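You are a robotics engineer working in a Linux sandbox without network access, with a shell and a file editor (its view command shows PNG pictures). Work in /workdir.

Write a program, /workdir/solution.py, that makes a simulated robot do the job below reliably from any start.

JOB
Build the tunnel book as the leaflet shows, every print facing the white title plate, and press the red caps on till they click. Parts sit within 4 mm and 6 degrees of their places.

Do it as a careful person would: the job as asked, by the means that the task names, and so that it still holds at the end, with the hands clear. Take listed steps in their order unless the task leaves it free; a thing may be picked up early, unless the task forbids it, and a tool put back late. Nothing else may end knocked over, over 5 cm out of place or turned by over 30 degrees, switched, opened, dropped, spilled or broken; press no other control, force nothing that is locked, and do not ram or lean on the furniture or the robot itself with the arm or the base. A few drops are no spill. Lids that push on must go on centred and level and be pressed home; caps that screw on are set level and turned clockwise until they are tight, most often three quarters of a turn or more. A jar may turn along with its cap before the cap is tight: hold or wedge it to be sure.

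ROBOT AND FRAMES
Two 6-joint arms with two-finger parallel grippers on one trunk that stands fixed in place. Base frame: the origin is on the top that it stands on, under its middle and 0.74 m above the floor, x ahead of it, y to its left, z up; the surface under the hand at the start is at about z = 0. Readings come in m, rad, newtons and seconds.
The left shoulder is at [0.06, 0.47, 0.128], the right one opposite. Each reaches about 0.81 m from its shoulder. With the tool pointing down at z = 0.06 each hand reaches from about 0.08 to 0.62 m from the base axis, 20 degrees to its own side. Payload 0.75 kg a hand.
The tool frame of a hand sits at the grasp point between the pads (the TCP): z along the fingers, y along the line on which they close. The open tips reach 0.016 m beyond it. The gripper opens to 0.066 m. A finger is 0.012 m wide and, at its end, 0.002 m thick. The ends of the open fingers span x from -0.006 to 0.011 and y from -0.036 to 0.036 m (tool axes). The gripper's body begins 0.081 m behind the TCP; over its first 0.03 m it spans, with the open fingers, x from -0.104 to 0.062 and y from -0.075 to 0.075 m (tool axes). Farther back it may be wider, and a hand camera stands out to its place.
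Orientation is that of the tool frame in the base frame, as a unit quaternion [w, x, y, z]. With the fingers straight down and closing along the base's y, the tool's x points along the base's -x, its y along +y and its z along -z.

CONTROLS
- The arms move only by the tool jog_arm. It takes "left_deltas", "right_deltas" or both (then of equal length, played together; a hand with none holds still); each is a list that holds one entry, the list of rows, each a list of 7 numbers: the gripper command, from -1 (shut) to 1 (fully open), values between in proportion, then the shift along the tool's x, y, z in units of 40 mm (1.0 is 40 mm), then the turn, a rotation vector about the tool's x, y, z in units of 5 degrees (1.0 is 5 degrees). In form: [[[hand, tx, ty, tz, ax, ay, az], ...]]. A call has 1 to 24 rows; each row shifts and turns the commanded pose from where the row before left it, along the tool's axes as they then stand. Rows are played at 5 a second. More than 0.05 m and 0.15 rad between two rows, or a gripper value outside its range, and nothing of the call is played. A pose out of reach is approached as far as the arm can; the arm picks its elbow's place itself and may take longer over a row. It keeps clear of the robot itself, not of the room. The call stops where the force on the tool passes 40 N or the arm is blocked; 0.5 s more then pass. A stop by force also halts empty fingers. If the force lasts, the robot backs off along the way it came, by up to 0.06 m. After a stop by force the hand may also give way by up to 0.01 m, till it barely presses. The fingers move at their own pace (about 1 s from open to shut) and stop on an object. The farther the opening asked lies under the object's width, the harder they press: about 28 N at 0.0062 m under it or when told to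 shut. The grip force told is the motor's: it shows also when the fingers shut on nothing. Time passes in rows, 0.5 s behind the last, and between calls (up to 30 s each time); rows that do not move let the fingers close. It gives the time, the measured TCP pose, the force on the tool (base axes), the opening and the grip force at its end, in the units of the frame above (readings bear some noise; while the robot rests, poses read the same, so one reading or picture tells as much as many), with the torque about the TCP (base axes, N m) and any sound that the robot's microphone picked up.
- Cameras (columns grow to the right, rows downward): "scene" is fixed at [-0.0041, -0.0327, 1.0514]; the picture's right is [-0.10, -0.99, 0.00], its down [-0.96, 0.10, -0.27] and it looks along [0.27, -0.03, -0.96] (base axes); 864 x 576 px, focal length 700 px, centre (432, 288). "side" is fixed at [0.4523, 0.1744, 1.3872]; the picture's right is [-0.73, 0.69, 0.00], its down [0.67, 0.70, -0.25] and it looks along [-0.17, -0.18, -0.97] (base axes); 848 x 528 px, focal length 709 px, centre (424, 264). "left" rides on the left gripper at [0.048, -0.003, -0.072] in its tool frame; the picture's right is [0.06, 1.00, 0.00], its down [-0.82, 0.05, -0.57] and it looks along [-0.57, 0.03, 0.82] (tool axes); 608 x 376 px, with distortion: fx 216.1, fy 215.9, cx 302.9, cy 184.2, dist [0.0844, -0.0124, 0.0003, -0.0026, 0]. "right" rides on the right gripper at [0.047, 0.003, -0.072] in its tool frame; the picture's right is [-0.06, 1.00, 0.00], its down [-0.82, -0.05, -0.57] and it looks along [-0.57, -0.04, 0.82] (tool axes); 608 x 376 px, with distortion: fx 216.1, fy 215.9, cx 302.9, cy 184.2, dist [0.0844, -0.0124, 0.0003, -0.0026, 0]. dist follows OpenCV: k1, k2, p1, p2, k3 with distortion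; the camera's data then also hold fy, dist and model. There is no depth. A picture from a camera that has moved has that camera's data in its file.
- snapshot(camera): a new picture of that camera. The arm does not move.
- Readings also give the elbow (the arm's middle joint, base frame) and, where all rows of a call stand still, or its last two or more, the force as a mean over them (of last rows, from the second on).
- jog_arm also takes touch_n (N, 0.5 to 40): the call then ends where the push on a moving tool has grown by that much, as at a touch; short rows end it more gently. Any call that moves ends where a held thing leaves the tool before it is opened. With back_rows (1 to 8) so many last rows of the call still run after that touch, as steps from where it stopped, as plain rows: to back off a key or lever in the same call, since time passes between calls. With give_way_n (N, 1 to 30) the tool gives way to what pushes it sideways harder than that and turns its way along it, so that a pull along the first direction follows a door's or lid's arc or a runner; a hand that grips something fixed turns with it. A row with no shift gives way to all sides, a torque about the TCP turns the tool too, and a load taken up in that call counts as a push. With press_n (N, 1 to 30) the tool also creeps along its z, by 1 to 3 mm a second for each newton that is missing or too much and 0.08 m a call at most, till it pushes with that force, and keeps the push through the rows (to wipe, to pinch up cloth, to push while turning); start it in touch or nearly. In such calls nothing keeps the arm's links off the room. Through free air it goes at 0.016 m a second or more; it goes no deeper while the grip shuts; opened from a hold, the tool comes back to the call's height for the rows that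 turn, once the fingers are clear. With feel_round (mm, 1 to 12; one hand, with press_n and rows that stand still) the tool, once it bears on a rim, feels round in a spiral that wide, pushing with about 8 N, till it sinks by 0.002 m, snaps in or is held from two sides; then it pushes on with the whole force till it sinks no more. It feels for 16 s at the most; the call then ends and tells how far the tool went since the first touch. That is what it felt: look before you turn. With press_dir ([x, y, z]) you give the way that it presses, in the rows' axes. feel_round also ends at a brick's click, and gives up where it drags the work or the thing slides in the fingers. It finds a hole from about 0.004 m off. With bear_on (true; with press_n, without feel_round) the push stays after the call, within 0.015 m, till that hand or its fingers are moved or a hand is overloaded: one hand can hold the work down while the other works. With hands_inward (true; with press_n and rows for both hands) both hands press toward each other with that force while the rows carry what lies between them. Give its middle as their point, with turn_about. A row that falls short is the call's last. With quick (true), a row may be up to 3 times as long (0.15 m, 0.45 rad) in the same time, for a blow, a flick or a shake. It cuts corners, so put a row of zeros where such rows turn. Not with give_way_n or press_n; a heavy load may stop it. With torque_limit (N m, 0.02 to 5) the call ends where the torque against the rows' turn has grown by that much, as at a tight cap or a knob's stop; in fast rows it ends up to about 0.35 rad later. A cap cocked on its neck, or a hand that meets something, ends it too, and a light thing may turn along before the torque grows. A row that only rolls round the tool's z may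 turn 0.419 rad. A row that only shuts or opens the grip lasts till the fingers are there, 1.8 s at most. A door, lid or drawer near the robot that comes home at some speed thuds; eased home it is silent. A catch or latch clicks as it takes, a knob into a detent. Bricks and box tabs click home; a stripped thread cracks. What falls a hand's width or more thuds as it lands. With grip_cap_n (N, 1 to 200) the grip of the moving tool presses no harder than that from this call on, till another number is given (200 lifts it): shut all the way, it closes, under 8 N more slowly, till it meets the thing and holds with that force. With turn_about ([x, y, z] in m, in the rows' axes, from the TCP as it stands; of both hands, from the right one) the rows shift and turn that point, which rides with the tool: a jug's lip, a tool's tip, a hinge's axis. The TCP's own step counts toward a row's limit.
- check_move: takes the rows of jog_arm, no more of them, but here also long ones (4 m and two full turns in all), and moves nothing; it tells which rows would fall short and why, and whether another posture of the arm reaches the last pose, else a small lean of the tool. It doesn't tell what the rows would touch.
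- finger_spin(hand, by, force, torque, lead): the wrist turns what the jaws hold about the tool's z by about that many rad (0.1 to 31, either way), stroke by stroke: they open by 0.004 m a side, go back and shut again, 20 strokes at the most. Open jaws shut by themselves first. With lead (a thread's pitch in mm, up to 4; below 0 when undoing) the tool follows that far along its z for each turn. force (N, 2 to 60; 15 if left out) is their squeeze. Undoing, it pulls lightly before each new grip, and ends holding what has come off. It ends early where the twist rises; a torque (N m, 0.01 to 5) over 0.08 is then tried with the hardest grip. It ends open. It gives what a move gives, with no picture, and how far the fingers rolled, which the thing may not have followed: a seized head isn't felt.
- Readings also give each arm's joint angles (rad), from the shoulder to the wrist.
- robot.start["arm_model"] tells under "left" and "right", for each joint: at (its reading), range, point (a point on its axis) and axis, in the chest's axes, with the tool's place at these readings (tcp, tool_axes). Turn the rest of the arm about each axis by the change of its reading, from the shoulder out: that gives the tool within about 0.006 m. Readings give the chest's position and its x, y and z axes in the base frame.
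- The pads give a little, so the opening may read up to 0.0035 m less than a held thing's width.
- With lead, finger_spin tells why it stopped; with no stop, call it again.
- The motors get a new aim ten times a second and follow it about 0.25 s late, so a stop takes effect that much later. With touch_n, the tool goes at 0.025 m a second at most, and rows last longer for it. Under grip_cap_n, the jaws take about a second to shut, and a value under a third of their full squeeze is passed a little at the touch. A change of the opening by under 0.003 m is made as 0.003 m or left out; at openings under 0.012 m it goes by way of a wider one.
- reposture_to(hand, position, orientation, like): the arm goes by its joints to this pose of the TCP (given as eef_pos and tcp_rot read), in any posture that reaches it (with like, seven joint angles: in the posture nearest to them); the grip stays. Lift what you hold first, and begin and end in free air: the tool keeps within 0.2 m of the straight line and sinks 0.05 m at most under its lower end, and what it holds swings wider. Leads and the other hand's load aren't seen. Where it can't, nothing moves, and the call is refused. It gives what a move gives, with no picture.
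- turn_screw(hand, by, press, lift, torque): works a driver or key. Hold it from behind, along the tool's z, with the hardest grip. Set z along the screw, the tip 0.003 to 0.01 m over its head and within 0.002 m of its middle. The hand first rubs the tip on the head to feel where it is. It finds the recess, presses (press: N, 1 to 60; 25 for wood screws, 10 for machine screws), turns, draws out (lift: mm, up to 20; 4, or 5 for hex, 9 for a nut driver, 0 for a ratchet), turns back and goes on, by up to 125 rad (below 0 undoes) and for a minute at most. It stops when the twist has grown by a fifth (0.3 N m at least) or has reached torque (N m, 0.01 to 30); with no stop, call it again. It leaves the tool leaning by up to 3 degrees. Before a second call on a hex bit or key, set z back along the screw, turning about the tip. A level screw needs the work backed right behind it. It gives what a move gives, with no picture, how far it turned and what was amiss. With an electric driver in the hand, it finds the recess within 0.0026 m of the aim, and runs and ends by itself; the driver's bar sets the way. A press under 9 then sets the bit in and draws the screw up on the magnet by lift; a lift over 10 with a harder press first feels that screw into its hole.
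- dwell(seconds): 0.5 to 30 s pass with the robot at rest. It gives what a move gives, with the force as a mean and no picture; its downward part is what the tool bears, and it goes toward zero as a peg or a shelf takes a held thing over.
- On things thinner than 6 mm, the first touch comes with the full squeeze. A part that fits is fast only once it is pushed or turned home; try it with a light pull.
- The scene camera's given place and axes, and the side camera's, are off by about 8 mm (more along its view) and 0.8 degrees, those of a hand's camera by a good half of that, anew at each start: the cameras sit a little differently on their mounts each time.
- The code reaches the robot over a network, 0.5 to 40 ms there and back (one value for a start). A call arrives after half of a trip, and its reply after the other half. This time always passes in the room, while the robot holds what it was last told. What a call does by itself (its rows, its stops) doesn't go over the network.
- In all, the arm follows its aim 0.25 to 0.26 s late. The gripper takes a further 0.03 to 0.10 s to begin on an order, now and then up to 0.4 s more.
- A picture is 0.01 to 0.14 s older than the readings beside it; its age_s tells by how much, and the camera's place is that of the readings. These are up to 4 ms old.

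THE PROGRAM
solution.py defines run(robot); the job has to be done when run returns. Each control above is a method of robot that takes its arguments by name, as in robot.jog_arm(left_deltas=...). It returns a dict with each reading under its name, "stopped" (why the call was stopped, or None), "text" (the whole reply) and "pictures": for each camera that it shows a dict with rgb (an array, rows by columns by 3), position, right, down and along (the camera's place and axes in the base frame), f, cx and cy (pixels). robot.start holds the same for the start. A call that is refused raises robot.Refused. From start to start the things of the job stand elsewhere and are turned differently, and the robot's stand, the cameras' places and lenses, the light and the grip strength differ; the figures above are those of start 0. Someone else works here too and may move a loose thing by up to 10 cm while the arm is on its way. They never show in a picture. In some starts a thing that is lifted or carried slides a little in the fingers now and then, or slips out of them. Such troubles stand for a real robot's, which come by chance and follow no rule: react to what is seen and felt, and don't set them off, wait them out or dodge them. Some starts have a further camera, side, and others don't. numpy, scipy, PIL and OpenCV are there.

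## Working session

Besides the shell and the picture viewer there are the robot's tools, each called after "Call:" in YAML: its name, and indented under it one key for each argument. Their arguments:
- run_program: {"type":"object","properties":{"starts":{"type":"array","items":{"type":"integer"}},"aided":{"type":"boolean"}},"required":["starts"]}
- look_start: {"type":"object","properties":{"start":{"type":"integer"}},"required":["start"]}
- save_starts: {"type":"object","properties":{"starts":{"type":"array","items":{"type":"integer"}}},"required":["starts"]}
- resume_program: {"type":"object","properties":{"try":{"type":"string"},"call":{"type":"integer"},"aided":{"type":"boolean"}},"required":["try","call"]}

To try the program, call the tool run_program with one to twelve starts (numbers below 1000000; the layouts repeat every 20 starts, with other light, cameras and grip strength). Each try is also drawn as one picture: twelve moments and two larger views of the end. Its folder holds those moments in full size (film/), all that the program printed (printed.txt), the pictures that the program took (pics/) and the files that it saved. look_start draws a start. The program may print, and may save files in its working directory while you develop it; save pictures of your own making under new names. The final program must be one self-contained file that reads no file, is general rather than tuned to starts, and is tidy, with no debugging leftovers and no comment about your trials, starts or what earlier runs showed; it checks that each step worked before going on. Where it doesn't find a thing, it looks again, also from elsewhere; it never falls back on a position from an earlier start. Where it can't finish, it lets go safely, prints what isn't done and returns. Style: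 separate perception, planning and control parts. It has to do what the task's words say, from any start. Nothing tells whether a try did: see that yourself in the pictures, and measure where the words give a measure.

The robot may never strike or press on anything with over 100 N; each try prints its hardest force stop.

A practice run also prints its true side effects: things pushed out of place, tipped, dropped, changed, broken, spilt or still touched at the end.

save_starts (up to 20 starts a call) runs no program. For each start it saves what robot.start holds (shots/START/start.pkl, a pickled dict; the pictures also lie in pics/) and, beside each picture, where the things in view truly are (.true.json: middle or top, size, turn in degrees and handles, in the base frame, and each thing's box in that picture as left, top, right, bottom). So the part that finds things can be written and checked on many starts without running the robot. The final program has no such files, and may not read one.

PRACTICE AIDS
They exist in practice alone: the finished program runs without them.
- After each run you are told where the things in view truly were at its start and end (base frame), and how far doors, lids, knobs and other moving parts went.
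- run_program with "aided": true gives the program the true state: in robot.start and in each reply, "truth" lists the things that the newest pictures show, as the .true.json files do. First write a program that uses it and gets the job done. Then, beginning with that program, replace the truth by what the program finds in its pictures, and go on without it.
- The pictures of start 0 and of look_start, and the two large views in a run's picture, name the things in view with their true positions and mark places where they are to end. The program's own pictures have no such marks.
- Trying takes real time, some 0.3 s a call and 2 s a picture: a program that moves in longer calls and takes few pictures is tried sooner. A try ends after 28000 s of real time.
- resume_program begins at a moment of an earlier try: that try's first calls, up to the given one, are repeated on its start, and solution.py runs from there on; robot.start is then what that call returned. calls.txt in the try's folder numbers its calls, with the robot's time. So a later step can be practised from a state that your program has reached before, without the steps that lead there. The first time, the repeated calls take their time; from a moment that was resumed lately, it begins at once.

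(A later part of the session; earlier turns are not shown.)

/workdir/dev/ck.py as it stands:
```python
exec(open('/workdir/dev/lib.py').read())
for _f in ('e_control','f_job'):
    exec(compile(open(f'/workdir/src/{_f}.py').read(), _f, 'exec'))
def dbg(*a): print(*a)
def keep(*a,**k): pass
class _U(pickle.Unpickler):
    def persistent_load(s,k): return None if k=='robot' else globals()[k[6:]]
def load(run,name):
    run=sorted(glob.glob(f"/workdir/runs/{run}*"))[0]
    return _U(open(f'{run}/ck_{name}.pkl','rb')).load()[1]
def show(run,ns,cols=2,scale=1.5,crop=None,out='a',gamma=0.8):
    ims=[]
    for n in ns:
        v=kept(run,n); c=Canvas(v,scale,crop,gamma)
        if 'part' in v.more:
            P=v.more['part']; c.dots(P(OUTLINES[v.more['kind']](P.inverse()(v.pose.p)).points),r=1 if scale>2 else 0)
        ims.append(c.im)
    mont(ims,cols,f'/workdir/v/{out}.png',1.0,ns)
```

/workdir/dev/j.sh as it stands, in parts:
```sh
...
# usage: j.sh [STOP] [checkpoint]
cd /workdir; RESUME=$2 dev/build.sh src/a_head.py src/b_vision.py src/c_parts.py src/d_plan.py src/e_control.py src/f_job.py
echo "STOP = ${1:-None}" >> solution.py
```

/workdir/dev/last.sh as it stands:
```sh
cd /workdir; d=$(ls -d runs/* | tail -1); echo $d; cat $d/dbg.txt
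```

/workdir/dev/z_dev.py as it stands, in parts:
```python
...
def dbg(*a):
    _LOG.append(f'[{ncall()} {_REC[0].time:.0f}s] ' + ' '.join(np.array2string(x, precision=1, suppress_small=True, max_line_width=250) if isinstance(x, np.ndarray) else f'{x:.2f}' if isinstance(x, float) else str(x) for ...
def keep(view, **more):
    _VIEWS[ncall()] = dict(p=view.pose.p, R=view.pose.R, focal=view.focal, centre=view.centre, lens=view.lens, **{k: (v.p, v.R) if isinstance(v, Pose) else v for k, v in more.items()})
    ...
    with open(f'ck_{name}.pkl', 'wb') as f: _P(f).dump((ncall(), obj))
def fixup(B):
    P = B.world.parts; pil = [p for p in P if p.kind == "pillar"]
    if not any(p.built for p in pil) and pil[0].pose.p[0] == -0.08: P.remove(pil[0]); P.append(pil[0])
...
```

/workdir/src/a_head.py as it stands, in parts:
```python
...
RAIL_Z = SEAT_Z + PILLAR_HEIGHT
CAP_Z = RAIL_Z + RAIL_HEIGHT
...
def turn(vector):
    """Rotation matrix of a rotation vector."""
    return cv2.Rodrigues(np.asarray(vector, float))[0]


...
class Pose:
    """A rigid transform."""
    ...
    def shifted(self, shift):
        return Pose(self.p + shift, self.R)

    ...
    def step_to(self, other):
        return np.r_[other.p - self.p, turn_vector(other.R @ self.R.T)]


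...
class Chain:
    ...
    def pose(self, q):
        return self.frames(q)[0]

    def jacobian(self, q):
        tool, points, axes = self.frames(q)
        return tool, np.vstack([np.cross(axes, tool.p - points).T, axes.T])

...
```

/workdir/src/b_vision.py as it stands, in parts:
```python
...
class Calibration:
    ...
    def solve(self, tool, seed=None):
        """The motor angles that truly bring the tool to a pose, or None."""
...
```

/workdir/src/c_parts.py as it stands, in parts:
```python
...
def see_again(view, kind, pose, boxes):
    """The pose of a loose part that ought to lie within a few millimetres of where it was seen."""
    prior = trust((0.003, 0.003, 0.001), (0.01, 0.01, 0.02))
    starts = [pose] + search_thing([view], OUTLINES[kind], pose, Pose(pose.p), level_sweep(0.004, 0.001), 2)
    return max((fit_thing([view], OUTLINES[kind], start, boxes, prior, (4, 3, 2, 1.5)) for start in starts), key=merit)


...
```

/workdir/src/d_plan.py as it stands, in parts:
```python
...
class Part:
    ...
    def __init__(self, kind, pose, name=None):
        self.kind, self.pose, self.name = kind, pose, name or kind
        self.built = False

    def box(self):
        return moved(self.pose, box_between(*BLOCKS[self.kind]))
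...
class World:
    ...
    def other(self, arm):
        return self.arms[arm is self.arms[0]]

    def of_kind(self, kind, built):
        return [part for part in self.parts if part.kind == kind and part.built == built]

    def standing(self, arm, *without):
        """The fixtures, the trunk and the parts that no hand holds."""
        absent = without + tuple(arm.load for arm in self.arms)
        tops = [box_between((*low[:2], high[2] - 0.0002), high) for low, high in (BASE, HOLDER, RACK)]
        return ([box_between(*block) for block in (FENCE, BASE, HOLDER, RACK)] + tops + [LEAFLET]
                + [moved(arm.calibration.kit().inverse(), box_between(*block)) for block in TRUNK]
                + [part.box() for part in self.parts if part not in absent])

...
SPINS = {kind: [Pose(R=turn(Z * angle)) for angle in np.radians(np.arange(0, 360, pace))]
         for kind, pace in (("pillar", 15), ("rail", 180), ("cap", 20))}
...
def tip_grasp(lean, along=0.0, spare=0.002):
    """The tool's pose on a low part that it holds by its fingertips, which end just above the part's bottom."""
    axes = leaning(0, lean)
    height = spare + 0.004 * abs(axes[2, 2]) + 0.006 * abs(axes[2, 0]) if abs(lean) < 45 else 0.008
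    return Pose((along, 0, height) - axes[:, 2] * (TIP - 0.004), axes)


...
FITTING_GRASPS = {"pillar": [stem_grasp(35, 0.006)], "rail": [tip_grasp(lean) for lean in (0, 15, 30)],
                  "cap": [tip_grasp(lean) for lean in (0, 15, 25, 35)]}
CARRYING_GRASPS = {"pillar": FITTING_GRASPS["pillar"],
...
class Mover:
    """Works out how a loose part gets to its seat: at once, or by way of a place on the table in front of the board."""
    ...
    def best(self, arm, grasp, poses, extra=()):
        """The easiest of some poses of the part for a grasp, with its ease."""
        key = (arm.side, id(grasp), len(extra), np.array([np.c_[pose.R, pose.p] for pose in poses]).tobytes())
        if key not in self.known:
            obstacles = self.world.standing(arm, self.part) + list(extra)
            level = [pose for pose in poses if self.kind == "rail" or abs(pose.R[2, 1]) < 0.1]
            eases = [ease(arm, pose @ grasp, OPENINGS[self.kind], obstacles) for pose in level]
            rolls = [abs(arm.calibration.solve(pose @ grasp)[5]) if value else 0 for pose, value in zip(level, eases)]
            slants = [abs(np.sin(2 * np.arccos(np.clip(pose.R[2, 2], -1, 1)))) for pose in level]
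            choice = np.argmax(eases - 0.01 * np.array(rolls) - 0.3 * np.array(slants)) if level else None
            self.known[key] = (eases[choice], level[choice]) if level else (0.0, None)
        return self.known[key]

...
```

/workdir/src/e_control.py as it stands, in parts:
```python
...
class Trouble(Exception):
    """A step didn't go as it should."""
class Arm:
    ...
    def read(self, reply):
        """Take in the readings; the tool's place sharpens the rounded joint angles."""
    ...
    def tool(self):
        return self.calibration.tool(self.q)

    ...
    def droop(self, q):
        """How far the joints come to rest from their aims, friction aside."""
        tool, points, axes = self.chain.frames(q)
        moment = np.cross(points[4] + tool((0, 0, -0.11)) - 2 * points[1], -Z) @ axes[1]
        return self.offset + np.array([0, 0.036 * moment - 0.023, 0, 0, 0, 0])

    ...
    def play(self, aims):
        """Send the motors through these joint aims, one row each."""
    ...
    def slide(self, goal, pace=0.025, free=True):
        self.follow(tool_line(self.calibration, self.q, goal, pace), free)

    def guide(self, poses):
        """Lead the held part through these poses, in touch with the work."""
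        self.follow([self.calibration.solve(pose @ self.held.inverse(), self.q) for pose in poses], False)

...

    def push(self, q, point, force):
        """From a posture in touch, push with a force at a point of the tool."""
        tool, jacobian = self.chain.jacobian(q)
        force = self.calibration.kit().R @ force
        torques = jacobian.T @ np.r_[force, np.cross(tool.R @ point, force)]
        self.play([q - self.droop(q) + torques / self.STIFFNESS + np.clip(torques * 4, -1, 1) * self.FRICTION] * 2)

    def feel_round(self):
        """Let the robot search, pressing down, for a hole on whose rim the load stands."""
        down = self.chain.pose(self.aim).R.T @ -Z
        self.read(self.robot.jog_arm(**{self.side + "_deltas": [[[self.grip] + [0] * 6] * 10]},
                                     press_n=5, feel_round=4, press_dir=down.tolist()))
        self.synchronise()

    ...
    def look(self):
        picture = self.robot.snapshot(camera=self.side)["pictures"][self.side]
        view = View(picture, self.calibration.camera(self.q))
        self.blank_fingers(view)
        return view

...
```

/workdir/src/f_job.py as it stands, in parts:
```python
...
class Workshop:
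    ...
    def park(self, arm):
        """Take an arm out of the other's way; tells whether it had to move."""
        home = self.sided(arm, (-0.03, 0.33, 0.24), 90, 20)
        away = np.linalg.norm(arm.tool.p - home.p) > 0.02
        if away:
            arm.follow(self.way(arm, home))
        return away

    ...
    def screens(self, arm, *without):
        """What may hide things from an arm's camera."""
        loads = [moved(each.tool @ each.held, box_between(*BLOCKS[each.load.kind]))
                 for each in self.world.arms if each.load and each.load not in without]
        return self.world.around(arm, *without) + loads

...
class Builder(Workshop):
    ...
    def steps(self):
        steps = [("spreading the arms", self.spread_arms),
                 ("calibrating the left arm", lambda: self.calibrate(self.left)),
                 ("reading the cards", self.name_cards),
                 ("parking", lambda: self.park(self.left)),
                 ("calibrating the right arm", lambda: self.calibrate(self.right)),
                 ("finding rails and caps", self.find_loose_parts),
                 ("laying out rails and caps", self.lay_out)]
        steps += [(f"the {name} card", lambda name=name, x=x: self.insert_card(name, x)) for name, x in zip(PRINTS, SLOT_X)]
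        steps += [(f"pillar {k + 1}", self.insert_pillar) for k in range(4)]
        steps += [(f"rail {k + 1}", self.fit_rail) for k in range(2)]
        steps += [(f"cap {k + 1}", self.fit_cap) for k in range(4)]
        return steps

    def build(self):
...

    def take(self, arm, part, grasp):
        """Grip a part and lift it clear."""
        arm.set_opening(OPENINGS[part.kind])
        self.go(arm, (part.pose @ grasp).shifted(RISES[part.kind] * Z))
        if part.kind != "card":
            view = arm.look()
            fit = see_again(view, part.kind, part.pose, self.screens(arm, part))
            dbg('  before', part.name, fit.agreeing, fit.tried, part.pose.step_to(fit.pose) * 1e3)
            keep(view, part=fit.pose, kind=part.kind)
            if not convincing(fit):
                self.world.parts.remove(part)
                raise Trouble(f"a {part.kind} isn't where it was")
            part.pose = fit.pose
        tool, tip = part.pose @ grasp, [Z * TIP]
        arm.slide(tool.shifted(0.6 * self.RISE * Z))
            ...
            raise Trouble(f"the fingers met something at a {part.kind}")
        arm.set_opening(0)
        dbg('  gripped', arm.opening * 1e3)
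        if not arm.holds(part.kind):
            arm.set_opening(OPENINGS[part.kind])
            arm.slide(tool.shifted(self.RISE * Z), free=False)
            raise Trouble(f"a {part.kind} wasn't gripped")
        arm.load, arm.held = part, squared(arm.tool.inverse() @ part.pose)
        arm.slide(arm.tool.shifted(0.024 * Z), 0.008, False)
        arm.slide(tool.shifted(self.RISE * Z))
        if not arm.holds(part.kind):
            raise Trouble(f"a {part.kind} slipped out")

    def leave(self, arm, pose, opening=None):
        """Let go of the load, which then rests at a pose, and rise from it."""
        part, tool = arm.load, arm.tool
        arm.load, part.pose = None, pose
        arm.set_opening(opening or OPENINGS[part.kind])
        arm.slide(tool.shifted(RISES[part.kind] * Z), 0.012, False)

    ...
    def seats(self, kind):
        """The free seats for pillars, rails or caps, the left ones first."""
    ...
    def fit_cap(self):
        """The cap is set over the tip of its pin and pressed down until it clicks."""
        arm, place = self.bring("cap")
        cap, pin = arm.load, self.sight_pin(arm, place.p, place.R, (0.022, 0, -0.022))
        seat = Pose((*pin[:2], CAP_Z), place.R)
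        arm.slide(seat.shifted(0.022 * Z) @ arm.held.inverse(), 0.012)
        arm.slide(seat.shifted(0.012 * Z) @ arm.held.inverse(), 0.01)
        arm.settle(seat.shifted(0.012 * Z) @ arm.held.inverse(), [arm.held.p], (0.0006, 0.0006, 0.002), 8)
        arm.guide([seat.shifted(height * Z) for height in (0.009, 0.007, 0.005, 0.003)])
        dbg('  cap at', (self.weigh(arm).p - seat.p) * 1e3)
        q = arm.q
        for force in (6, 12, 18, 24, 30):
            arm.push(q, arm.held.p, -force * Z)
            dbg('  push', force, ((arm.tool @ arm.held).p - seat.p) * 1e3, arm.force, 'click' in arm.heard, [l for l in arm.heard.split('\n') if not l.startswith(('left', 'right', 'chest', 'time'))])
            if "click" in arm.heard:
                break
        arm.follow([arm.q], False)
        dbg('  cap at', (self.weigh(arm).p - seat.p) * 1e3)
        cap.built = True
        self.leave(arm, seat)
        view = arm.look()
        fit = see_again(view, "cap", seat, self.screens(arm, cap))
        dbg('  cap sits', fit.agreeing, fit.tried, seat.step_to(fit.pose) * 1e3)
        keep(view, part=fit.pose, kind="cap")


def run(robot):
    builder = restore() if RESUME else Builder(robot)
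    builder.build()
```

```bash
cd /workdir && dev/last.sh | grep -vE ' go |gripped' | cut -c1-150
```

```text
runs/026_start1
[415 0s] STEP 17 rail 1 0
[415 0s] allot rail [-100.   85.   85.   85.]
[421 605s]   before rail 74 74 [-0.7 -1.4  0.9 -7.9  2.7 -2.6]
[422 606s]     settled 0 [-0.4  1.  -0.7]
[423 607s]     settled 0 [-0.1 -0.3  0.4]
[429 617s]   in hand 57 62 [-0.1 -0.3  0.8 -0.4 -3.6 -0.1] at [-94.3  33.8 177.6]
[429 617s]   pin 62 79 [ 1.4 -0.3  0. ] [-72.7  66.8 147.1]
[431 619s]   in hand 61 62 [-0.1  0.   0.2  2.  -3.2  0.1] at [ 50.6  40.1 180.2]
[431 619s]   pin 36 46 [-1.7 -1.8 -0. ] [ 71.1  68.3 147.1]
[434 622s]     settled 1 [ 0.7  0.2 -0.5  0.7  0.1 -0.7]
[436 624s]   in hand 58 62 [ 0.3  0.1 -0.4 -1.6  8.1  1.1] at [  0.1  67.4 142.2]
[436 624s]   ends [ 1.  -0.5 12.7  0.9  0.3 11.7]
[437 626s]   ends [ 1.2 -0.5  2.9  1.2 -0.1  3.2]
[440 628s]   rail lies 66 74 [ 0.3 -0.5  0.3  0.7 -2.  -1.9]
[440 628s] CHECKPOINT 18 440
[440 628s] STEP 18 rail 2 0
[440 628s] allot rail [85.]
[446 648s]   before rail 68 73 [ 0.2  0.1 -0.7  1.2 -2.2  1.2]
[447 649s]     settled 0 [0.6 0.1 1.2]
[449 651s]     settled 1 [-0.8 -0.4 -0.4]
[455 664s]   in hand 57 61 [-0.3 -0.2  0.8 -1.2  1.  -4.1] at [-92. -33. 181.]
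[455 664s]   pin 96 107 [-1.3 -1.7 -0. ] [-73.3 -69.7 147. ]
[457 666s]   in hand 58 61 [ 0.1 -0.  -0.  -2.7  0.7  0.6] at [ 49.2 -36.5 178.9]
[457 666s]   pin 70 82 [-1.1 -0.9 -0. ] [ 70.9 -68.9 147. ]
[460 670s]     settled 1 [ 0.4 -0.2  0.4  0.4 -0.5  0.6]
[462 671s]   in hand 59 61 [ 0.2  0.1 -0.9  1.2 13.1  2.2] at [ -0.9 -69.9 142. ]
[462 671s]   ends [ 0.2 -0.6 13.   0.2 -0.5 10.9]
[463 673s]   ends [0.1 0.7 3.3 0.1 0.6 3.9]
[466 675s]   rail lies 70 73 [-0.5  0.9 -0.4 -0.4  3.4  1. ]
[466 675s] CHECKPOINT 19 466
[466 675s] STEP 19 cap 1 0
[466 675s] allot cap [36.4 36.4 36.4 36.4 36.4 36.4 36.4 36.4 36.4 36.4 36.4 36.4 36.4 36.4 36.4 36.4]
[471 699s]   before cap 48 48 [-0.2  0.  -0.3  0.1  0.   0. ]
[473 701s]     settled 1 [ 0.1 -0.1  0.8]
[474 702s]     settled 0 [-0.2  0.4 -0.8]
[479 709s]   in hand 31 31 [-0.  -0.5  1.1  2.6 -1.9 -0.6] at [ 67.   45.3 175.1]
[479 709s]   pin 25 26 [-0.2  0.5  0. ] [ 70.8  68.8 147.1]
[481 712s]     settled 0 [ 0.3 -0.3  1.3]
[483 713s]   in hand 30 30 [ 0.  -0.   0.  -3.3 -0.6 -0.7] at [ 70.7  69.9 142.1]
[483 713s]   cap at [-0.1  1.1  3.1]
[484 715s]   push 6 [-0.5 -3.9 -1.3] [-2.3 -2.6 13.7] False ['heard: snap']
[485 716s]   push 12 [-0.8 -8.2 -2.2] [ -9.3 -11.6  20.6] False []
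[486 716s]   push 18 [ -1.  -11.5  -2.5] [-5.4 -8.2 34. ] False []
[488 718s] TROUBLE the right arm stopped: stopped in row 2 (right hand): the force on the tool passed its limit at 60 N (the readings are from after t
[488 718s] CHECKPOINT t488 488
[488 718s] STEP 19 cap 1 1
[490 720s]   in hand 29 29 [-0.1 -0.8  2.6 -4.9  0.2 -0.2] at [ 66.8  47.6 163.3]
[490 720s]   pin 0 0 [-5.9 -7.4 -0.4] [ 65.   61.4 146.6]
[499 727s]     settled 7 [ 0.4 -0.3 -0.3]
[501 729s]   in hand 30 30 [ 0.1 -0.2 -0.6 -3.1  0.4  0.1] at [ 72.7  69.9 148.6]
[501 729s]   cap at [1.9 1.1 9.6]
[502 730s]   push 6 [ 3.3 -5.9  3.4] [ 3.3  2.4 14.7] False ['stops so far: 1, the hardest at 60 N']
[503 731s]   push 12 [ 3.5 -9.5  0.6] [ 6.4  6.4 25.8] False ['stops so far: 1, the hardest at 60 N']
[505 733s] TROUBLE the right arm stopped: stopped in row 2 (right hand): the force on the tool passed its limit at 42 N (the readings are from after t
[505 733s] CHECKPOINT t505 505
[505 733s] STEP 19 cap 1 2
[507 735s]   in hand 26 29 [  -0.1   -1.8    6.4 -181.6   43.     4.5] at [ 67.1  45.2 170.8]
[507 735s]   pin 0 0 [-7.4 -6.6 -0.5] [ 63.5  62.1 146.6]
[509 737s]     settled 0 [-0.4  0.5 -0.9]
[511 739s]   in hand 29 29 [ -0.    0.   -0.4 -23.1  10.6   3.7] at [ 70.3  69.3 147.2]
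[511 739s]   cap at [-0.5  0.6  8.2]
[512 740s]   push 6 [-3.6 -1.3  6. ] [ 1.9  2.6 13.2] False ['stops so far: 2, the hardest at 60 N']
[513 741s]   push 12 [-6.  -2.9  5.1] [ 5.2  9.5 25.6] False ['stops so far: 2, the hardest at 60 N']
[515 743s] TROUBLE the right arm stopped: stopped in row 2 (right hand): the force on the tool passed its limit at 46 N (the readings are from after t
[515 743s] CHECKPOINT t515 515
[515 743s] STEP 19 cap 1 3
[517 745s]   in hand 29 30 [ -0.    0.2  -1.2 -41.6  -0.1  -4. ] at [ 68.5  47.1 164.2]
[517 745s]   pin 0 0 [ 5.9 -3.7 -0.1] [ 76.7  65.1 147. ]
[520 748s]     settled 1 [ 0.1 -0.6  0.9]
[522 750s]   in hand 30 30 [ -0.1  -0.   -0.2 -21.4   6.3   1.3] at [ 71.7  71.2 151.7]
[522 750s]   cap at [ 0.9  2.4 12.7]
[523 750s]   push 6 [-1.6 -0.9  8.9] [ 6.7  7.3 24.2] False ['stops so far: 3, the hardest at 60 N']
[524 752s]   push 12 [-2.9 -4.6  4.6] [ 1.3  1.1 33.5] False ['stops so far: 3, the hardest at 60 N']
[526 753s] TROUBLE the right arm stopped: stopped in row 2 (right hand): the force on the tool passed its limit at 49 N (the readings are from after t
[526 753s] CHECKPOINT t526 526
[526 753s] STEP 19 cap 1 4
[528 756s]   in hand 29 29 [ -0.1  -0.4   0.5 -35.9   9.2   1.5] at [ 67.1  46.8 160.4]
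[528 756s]   pin 0 0 [-4.4  0.7 -0.1] [ 66.4  69.5 146.9]
[538 764s]     settled 7 [ 0.2 -0.8  8.1]
[540 765s]   in hand 27 27 [ -0.1   0.1  -0.5 -27.5   8.9   2. ] at [ 71.7  69.4 160.4]
[540 765s]   cap at [ 0.8  0.7 21.4]
[542 767s] TROUBLE the right arm stopped: stopped in row 2 (right hand): the force on the tool passed its limit at 49 N (the readings are from after t
[542 767s] CHECKPOINT t542 542
```

```bash
cd /workdir && cat > dev/t_push.py <<'E'
exec(open('/workdir/dev/ck.py').read())
B=load('026','19'); arm=B.right
L=pickle.load(open('/workdir/runs/026_start1/log.pkl','rb'))
cmd=arm.chain.pose(arm.aim); aim=arm.aim
for i,e in enumerate(L['log']):
    n=L['base']+i+1
    if n<=466: continue
    if n>487: break
    if 'right_deltas' in e['kw']:
        for r in e['kw']['right_deltas'][0]:
            cmd=cmd@Pose(np.array(r[1:4])*0.04,turn(np.array(r[4:])*np.radians(5)))
            aim=arm.chain.solve(cmd,aim)
        o=e['out']; arm.read(o); tool,J=arm.chain.jacobian(arm.q)
        tau=-J.T@np.r_[o['right_ft_force'],o['right_torque']]
        if n>479: print(n,'q',arm.q,'d',((aim-arm.q+arm.droop(arm.q))*1e3).round(1),'tau',tau,'F',o['right_ft_force'],'Jz',-J[2], 'lean',np.degrees(np.arccos(-tool.R[2,2])).round())
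print(L['log'][487-L['base']-1]['out']['text'][-400:])
E
python3 dev/t_push.py
```

```text
480 q [0.95 0.72 0.76 0.27 1.07 2.65] d [  0.4  37.9 -22.4   5.4  10.2   4.1] tau [-0.97 -2.54 -5.53  0.18 -4.43 -0.03] F [-13.9, -19.7, -6.3] Jz [-0.    0.65  0.41 -0.05  0.11  0.  ] lean 37.0
481 q [0.95 0.73 0.79 0.29 1.04 2.63] d [-1.  30.   4.5  3.2 -7.2 -1.1] tau [-0.36  3.15  2.33 -0.27  0.74  0.02] F [1.0, 2.6, 5.4] Jz [-0.    0.65  0.41 -0.05  0.11  0.  ] lean 37.0
482 q [0.95 0.73 0.82 0.29 1.01 2.62] d [ 2.  -8.8 11.3  3.7 -8.5  0.7] tau [ 1.12  1.7   4.64 -0.04  3.73  0.01] F [12.6, 17.3, 4.1] Jz [-0.    0.65  0.41 -0.05  0.11  0.  ] lean 37.0
484 q [0.95 0.72 0.83 0.28 1.02 2.62] d [  0.8  67.9  -1.9 -12.7  22.3   6.2] tau [-0.38  9.33  5.36 -0.94  1.14 -0.06] F [-2.3, -2.6, 13.7] Jz [-0.    0.65  0.41 -0.05  0.1   0.  ] lean 36.0
485 q [0.95 0.72 0.82 0.26 1.05 2.62] d [  1.3  98.6  19.2 -25.3  22.1   2.2] tau [-1.13 14.14  6.37 -1.47 -0.09 -0.15] F [-9.3, -11.6, 20.6] Jz [-0.    0.65  0.4  -0.05  0.1   0.  ] lean 35.0
486 q [0.95 0.72 0.82 0.25 1.07 2.63] d [  0.5 130.   38.3 -37.2  29.   -7.8] tau [-0.03 22.65 12.56 -2.14  2.16 -0.39] F [-5.4, -8.2, 34.0] Jz [-0.    0.64  0.4  -0.04  0.1   0.  ] lean 33.0
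487 q [0.95 0.72 0.81 0.25 1.08 2.63] d [ -1.5 163.7  56.4 -58.3  43.3 -11.7] tau [-0.63 -4.06 -6.24  0.4  -4.27  0.01] F [-12.3, -17.8, -7.6] Jz [-0.    0.64  0.4  -0.04  0.1   0.  ] lean 33.0
right_elbow: [0.202, -0.2722, 0.3139]
right joints allow a turn about the tool's z of: [0.349, -5.585]
chest position: [0.0, -0.0, 0.1281]
chest axes: [[1.0, 0.0, 0.0], [0.0, 1.0, 0.0], [0.0, 0.0, 1.0]]
stops so far: 1, the hardest at 60 N
stopped in row 2 (right hand): the force on the tool passed its limit at 60 N (the readings are from after the stop); the commanded pose is now the measured one
```

```bash
cd /workdir && python3 - <<'E'
s=open('src/e_control.py').read()
old=s[s.index("    def push(self, q, point, force):"):s.index("    def feel_round")]
new='''    def press(self):
        """Push the load down ever harder by the shoulder, with the other joints held; tells whether it snapped home."""
        q, trim = self.q, np.zeros(6)
        tool, jacobian = self.chain.jacobian(q)
        levers = -jacobian.T @ np.r_[Z, np.cross(tool.R @ self.held.p, Z)]
        resting = q - self.droop(q) + np.clip(20 * levers, -1, 1) * self.FRICTION
        for force in np.arange(2.5, 33, 2.5):
            self.play([resting + levers * force / self.STIFFNESS + trim] * 2)
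            dbg('  push', force, (self.tool.p - self.calibration.tool(q).p) * 1e3, self.force, (self.q - q) * 1e3, 'snap' in self.heard)
            snapped = "snap" in self.heard or "click" in self.heard
            if snapped or np.linalg.norm(self.force) > 35:
                break
            trim += 0.8 * (q - self.q) * (1, 0, 1, 1, 1, 1)
        self.play([self.aim + (self.q - self.droop(self.q) - self.aim) * share for share in (0.5, 1, 1)])
        return snapped

'''
s=s.replace(old,new); open('src/e_control.py','w').write(s)

s=open('src/d_plan.py').read()
s=s.replace('''            obstacles = self.world.standing(arm, self.part) + list(extra)
            level''','''            bearers = self.world.of_kind("pillar", True) + self.world.of_kind("rail", True) if poses[0].p[2] > RAIL_Z + 0.004 else []
            obstacles = self.world.standing(arm, self.part, *bearers) + list(extra)
            level''')
s=s.replace('''"cap": [tip_grasp(lean) for lean in (0, 15, 25, 35)]}''','''"cap": [tip_grasp(lean, spare=0.003) for lean in (0, 15, 25, 35)]}''')
s=s.replace('''        self.built = False

    def box''','''        self.built = self.snapped = False

    def box''')
s=s.replace('''    def of_kind(self, kind, built):''','''    def nearest_arm(self, place):
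        return self.arms[place[1] < 0]

    def of_kind(self, kind, built):''')
open('src/d_plan.py','w').write(s)

s=open('src/f_job.py').read()
old=s[s.index("        arm.guide([seat.shifted(height * Z) for height in (0.009, 0.007, 0.005, 0.003)])"):s.index("def run(robot):")]
new='''        arm.guide([seat.shifted(height * Z) for height in (0.0095, 0.0075, 0.0055, 0.004, 0.0025)])
        cap.snapped = "snap" in arm.heard
        dbg('  cap at', ((arm.tool @ arm.held).p - seat.p) * 1e3, cap.snapped)
        if (arm.tool @ arm.held).p[2] > CAP_Z + 0.006 and not cap.snapped:
            arm.slide(arm.tool.shifted(0.02 * Z), 0.007, False)
            raise Trouble("a cap didn't go over its pin")
        cap.built = True
        if arm is self.world.nearest_arm(seat.p) and not cap.snapped:
            cap.snapped = arm.press()
        self.leave_cap(arm, seat)

    def leave_cap(self, arm, seat):
        cap = arm.load
        self.leave(arm, seat)
        view = arm.look()
        fit = see_again(view, "cap", seat, self.screens(arm, cap))
        dbg('  cap sits', fit.agreeing, fit.tried, seat.step_to(fit.pose) * 1e3, cap.snapped)
        keep(view, part=fit.pose, kind="cap")

    def press_caps(self):
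        """Caps that haven't snapped home yet are gripped by the nearer hand and pressed."""
        for cap in self.world.of_kind("cap", True):
            if not cap.snapped:
                arm, mover = self.world.nearest_arm(cap.pose.p), Mover(self.world, cap)
                options = [(*mover.best(arm, grasp, [cap.pose @ spin for spin in SPINS["cap"]]), grasp)
                           for grasp in FITTING_GRASPS["cap"]]
                _, cap.pose, grasp = max(options, key=lambda option: min(option[0], Mover.GOOD))
                self.park(self.world.other(arm))
                self.grip(arm, cap, grasp)
                cap.snapped = arm.press()
                self.leave_cap(arm, cap.pose)
                if not cap.snapped:
                    raise Trouble("a cap didn't click")


'''
s=s.replace(old,new)
s=s.replace('''        steps += [(f"cap {k + 1}", self.fit_cap) for k in range(4)]
        return steps
''','''        steps += [(f"cap {k + 1}", self.fit_cap) for k in range(4)]
        return steps + [("pressing the caps", self.press_caps)]
''')
s=s.replace('''    def take(self, arm, part, grasp):
        """Grip a part and lift it clear."""
''','''    def grip(self, arm, part, grasp):
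        """Look for a part at its place, and shut the fingers on it."""
''')
s=s.replace('''        arm.slide(arm.tool.shifted(0.024 * Z), 0.008, False)
        arm.slide(tool.shifted(self.RISE * Z))
''','''
    def take(self, arm, part, grasp):
        """Grip a part and lift it clear."""
        self.grip(arm, part, grasp)
        arm.slide(arm.tool.shifted(0.024 * Z), 0.008, False)
        arm.slide((part.pose @ grasp).shifted(self.RISE * Z))
''')
open('src/f_job.py','w').write(s)
E
sed -i 's/^def fixup(B):/def fixup(B):\n    for p in B.world.parts: p.__dict__.setdefault("snapped", False)/' dev/z_dev.py
cat > dev/t_low.py <<'E'
exec(open('/workdir/dev/ck.py').read())
B=load('026','19'); W=B.world
base={a:a.calibration.values.copy() for a in W.arms}
cap=W.of_kind('cap',False)[0]
for dx,dy in ((0,0),(0,-0.1),(-0.05,0),(-0.05,-0.05)):
    for a in W.arms: a.calibration.values=base[a]+np.r_[dx,dy,np.zeros(18)]
    m=Mover(W,cap)
    for seat in B.seats('cap'):
        arm=W.nearest_arm(seat.p); r=[]
        for g in FITTING_GRASPS['cap']:
            e,p=m.best(arm,g,[seat@s for s in SPINS['cap']]); q=arm.calibration.solve(p@g) if e else None
            r.append('%.2f az%4.0f q3 %.2f'%(e,np.degrees(np.arctan2(p.R[1,0],p.R[0,0])),q[2]) if e else '-')
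        print(dx,dy,seat.p[:2],r)
E
python3 dev/t_low.py
```

```text
Traceback (most recent call last):
  File "/workdir/dev/t_low.py", line 9, in <module>
    arm=W.nearest_arm(seat.p); r=[]
  File "d_plan", line 121, in nearest_arm
TypeError: list indices must be integers or slices, not numpy.bool
```

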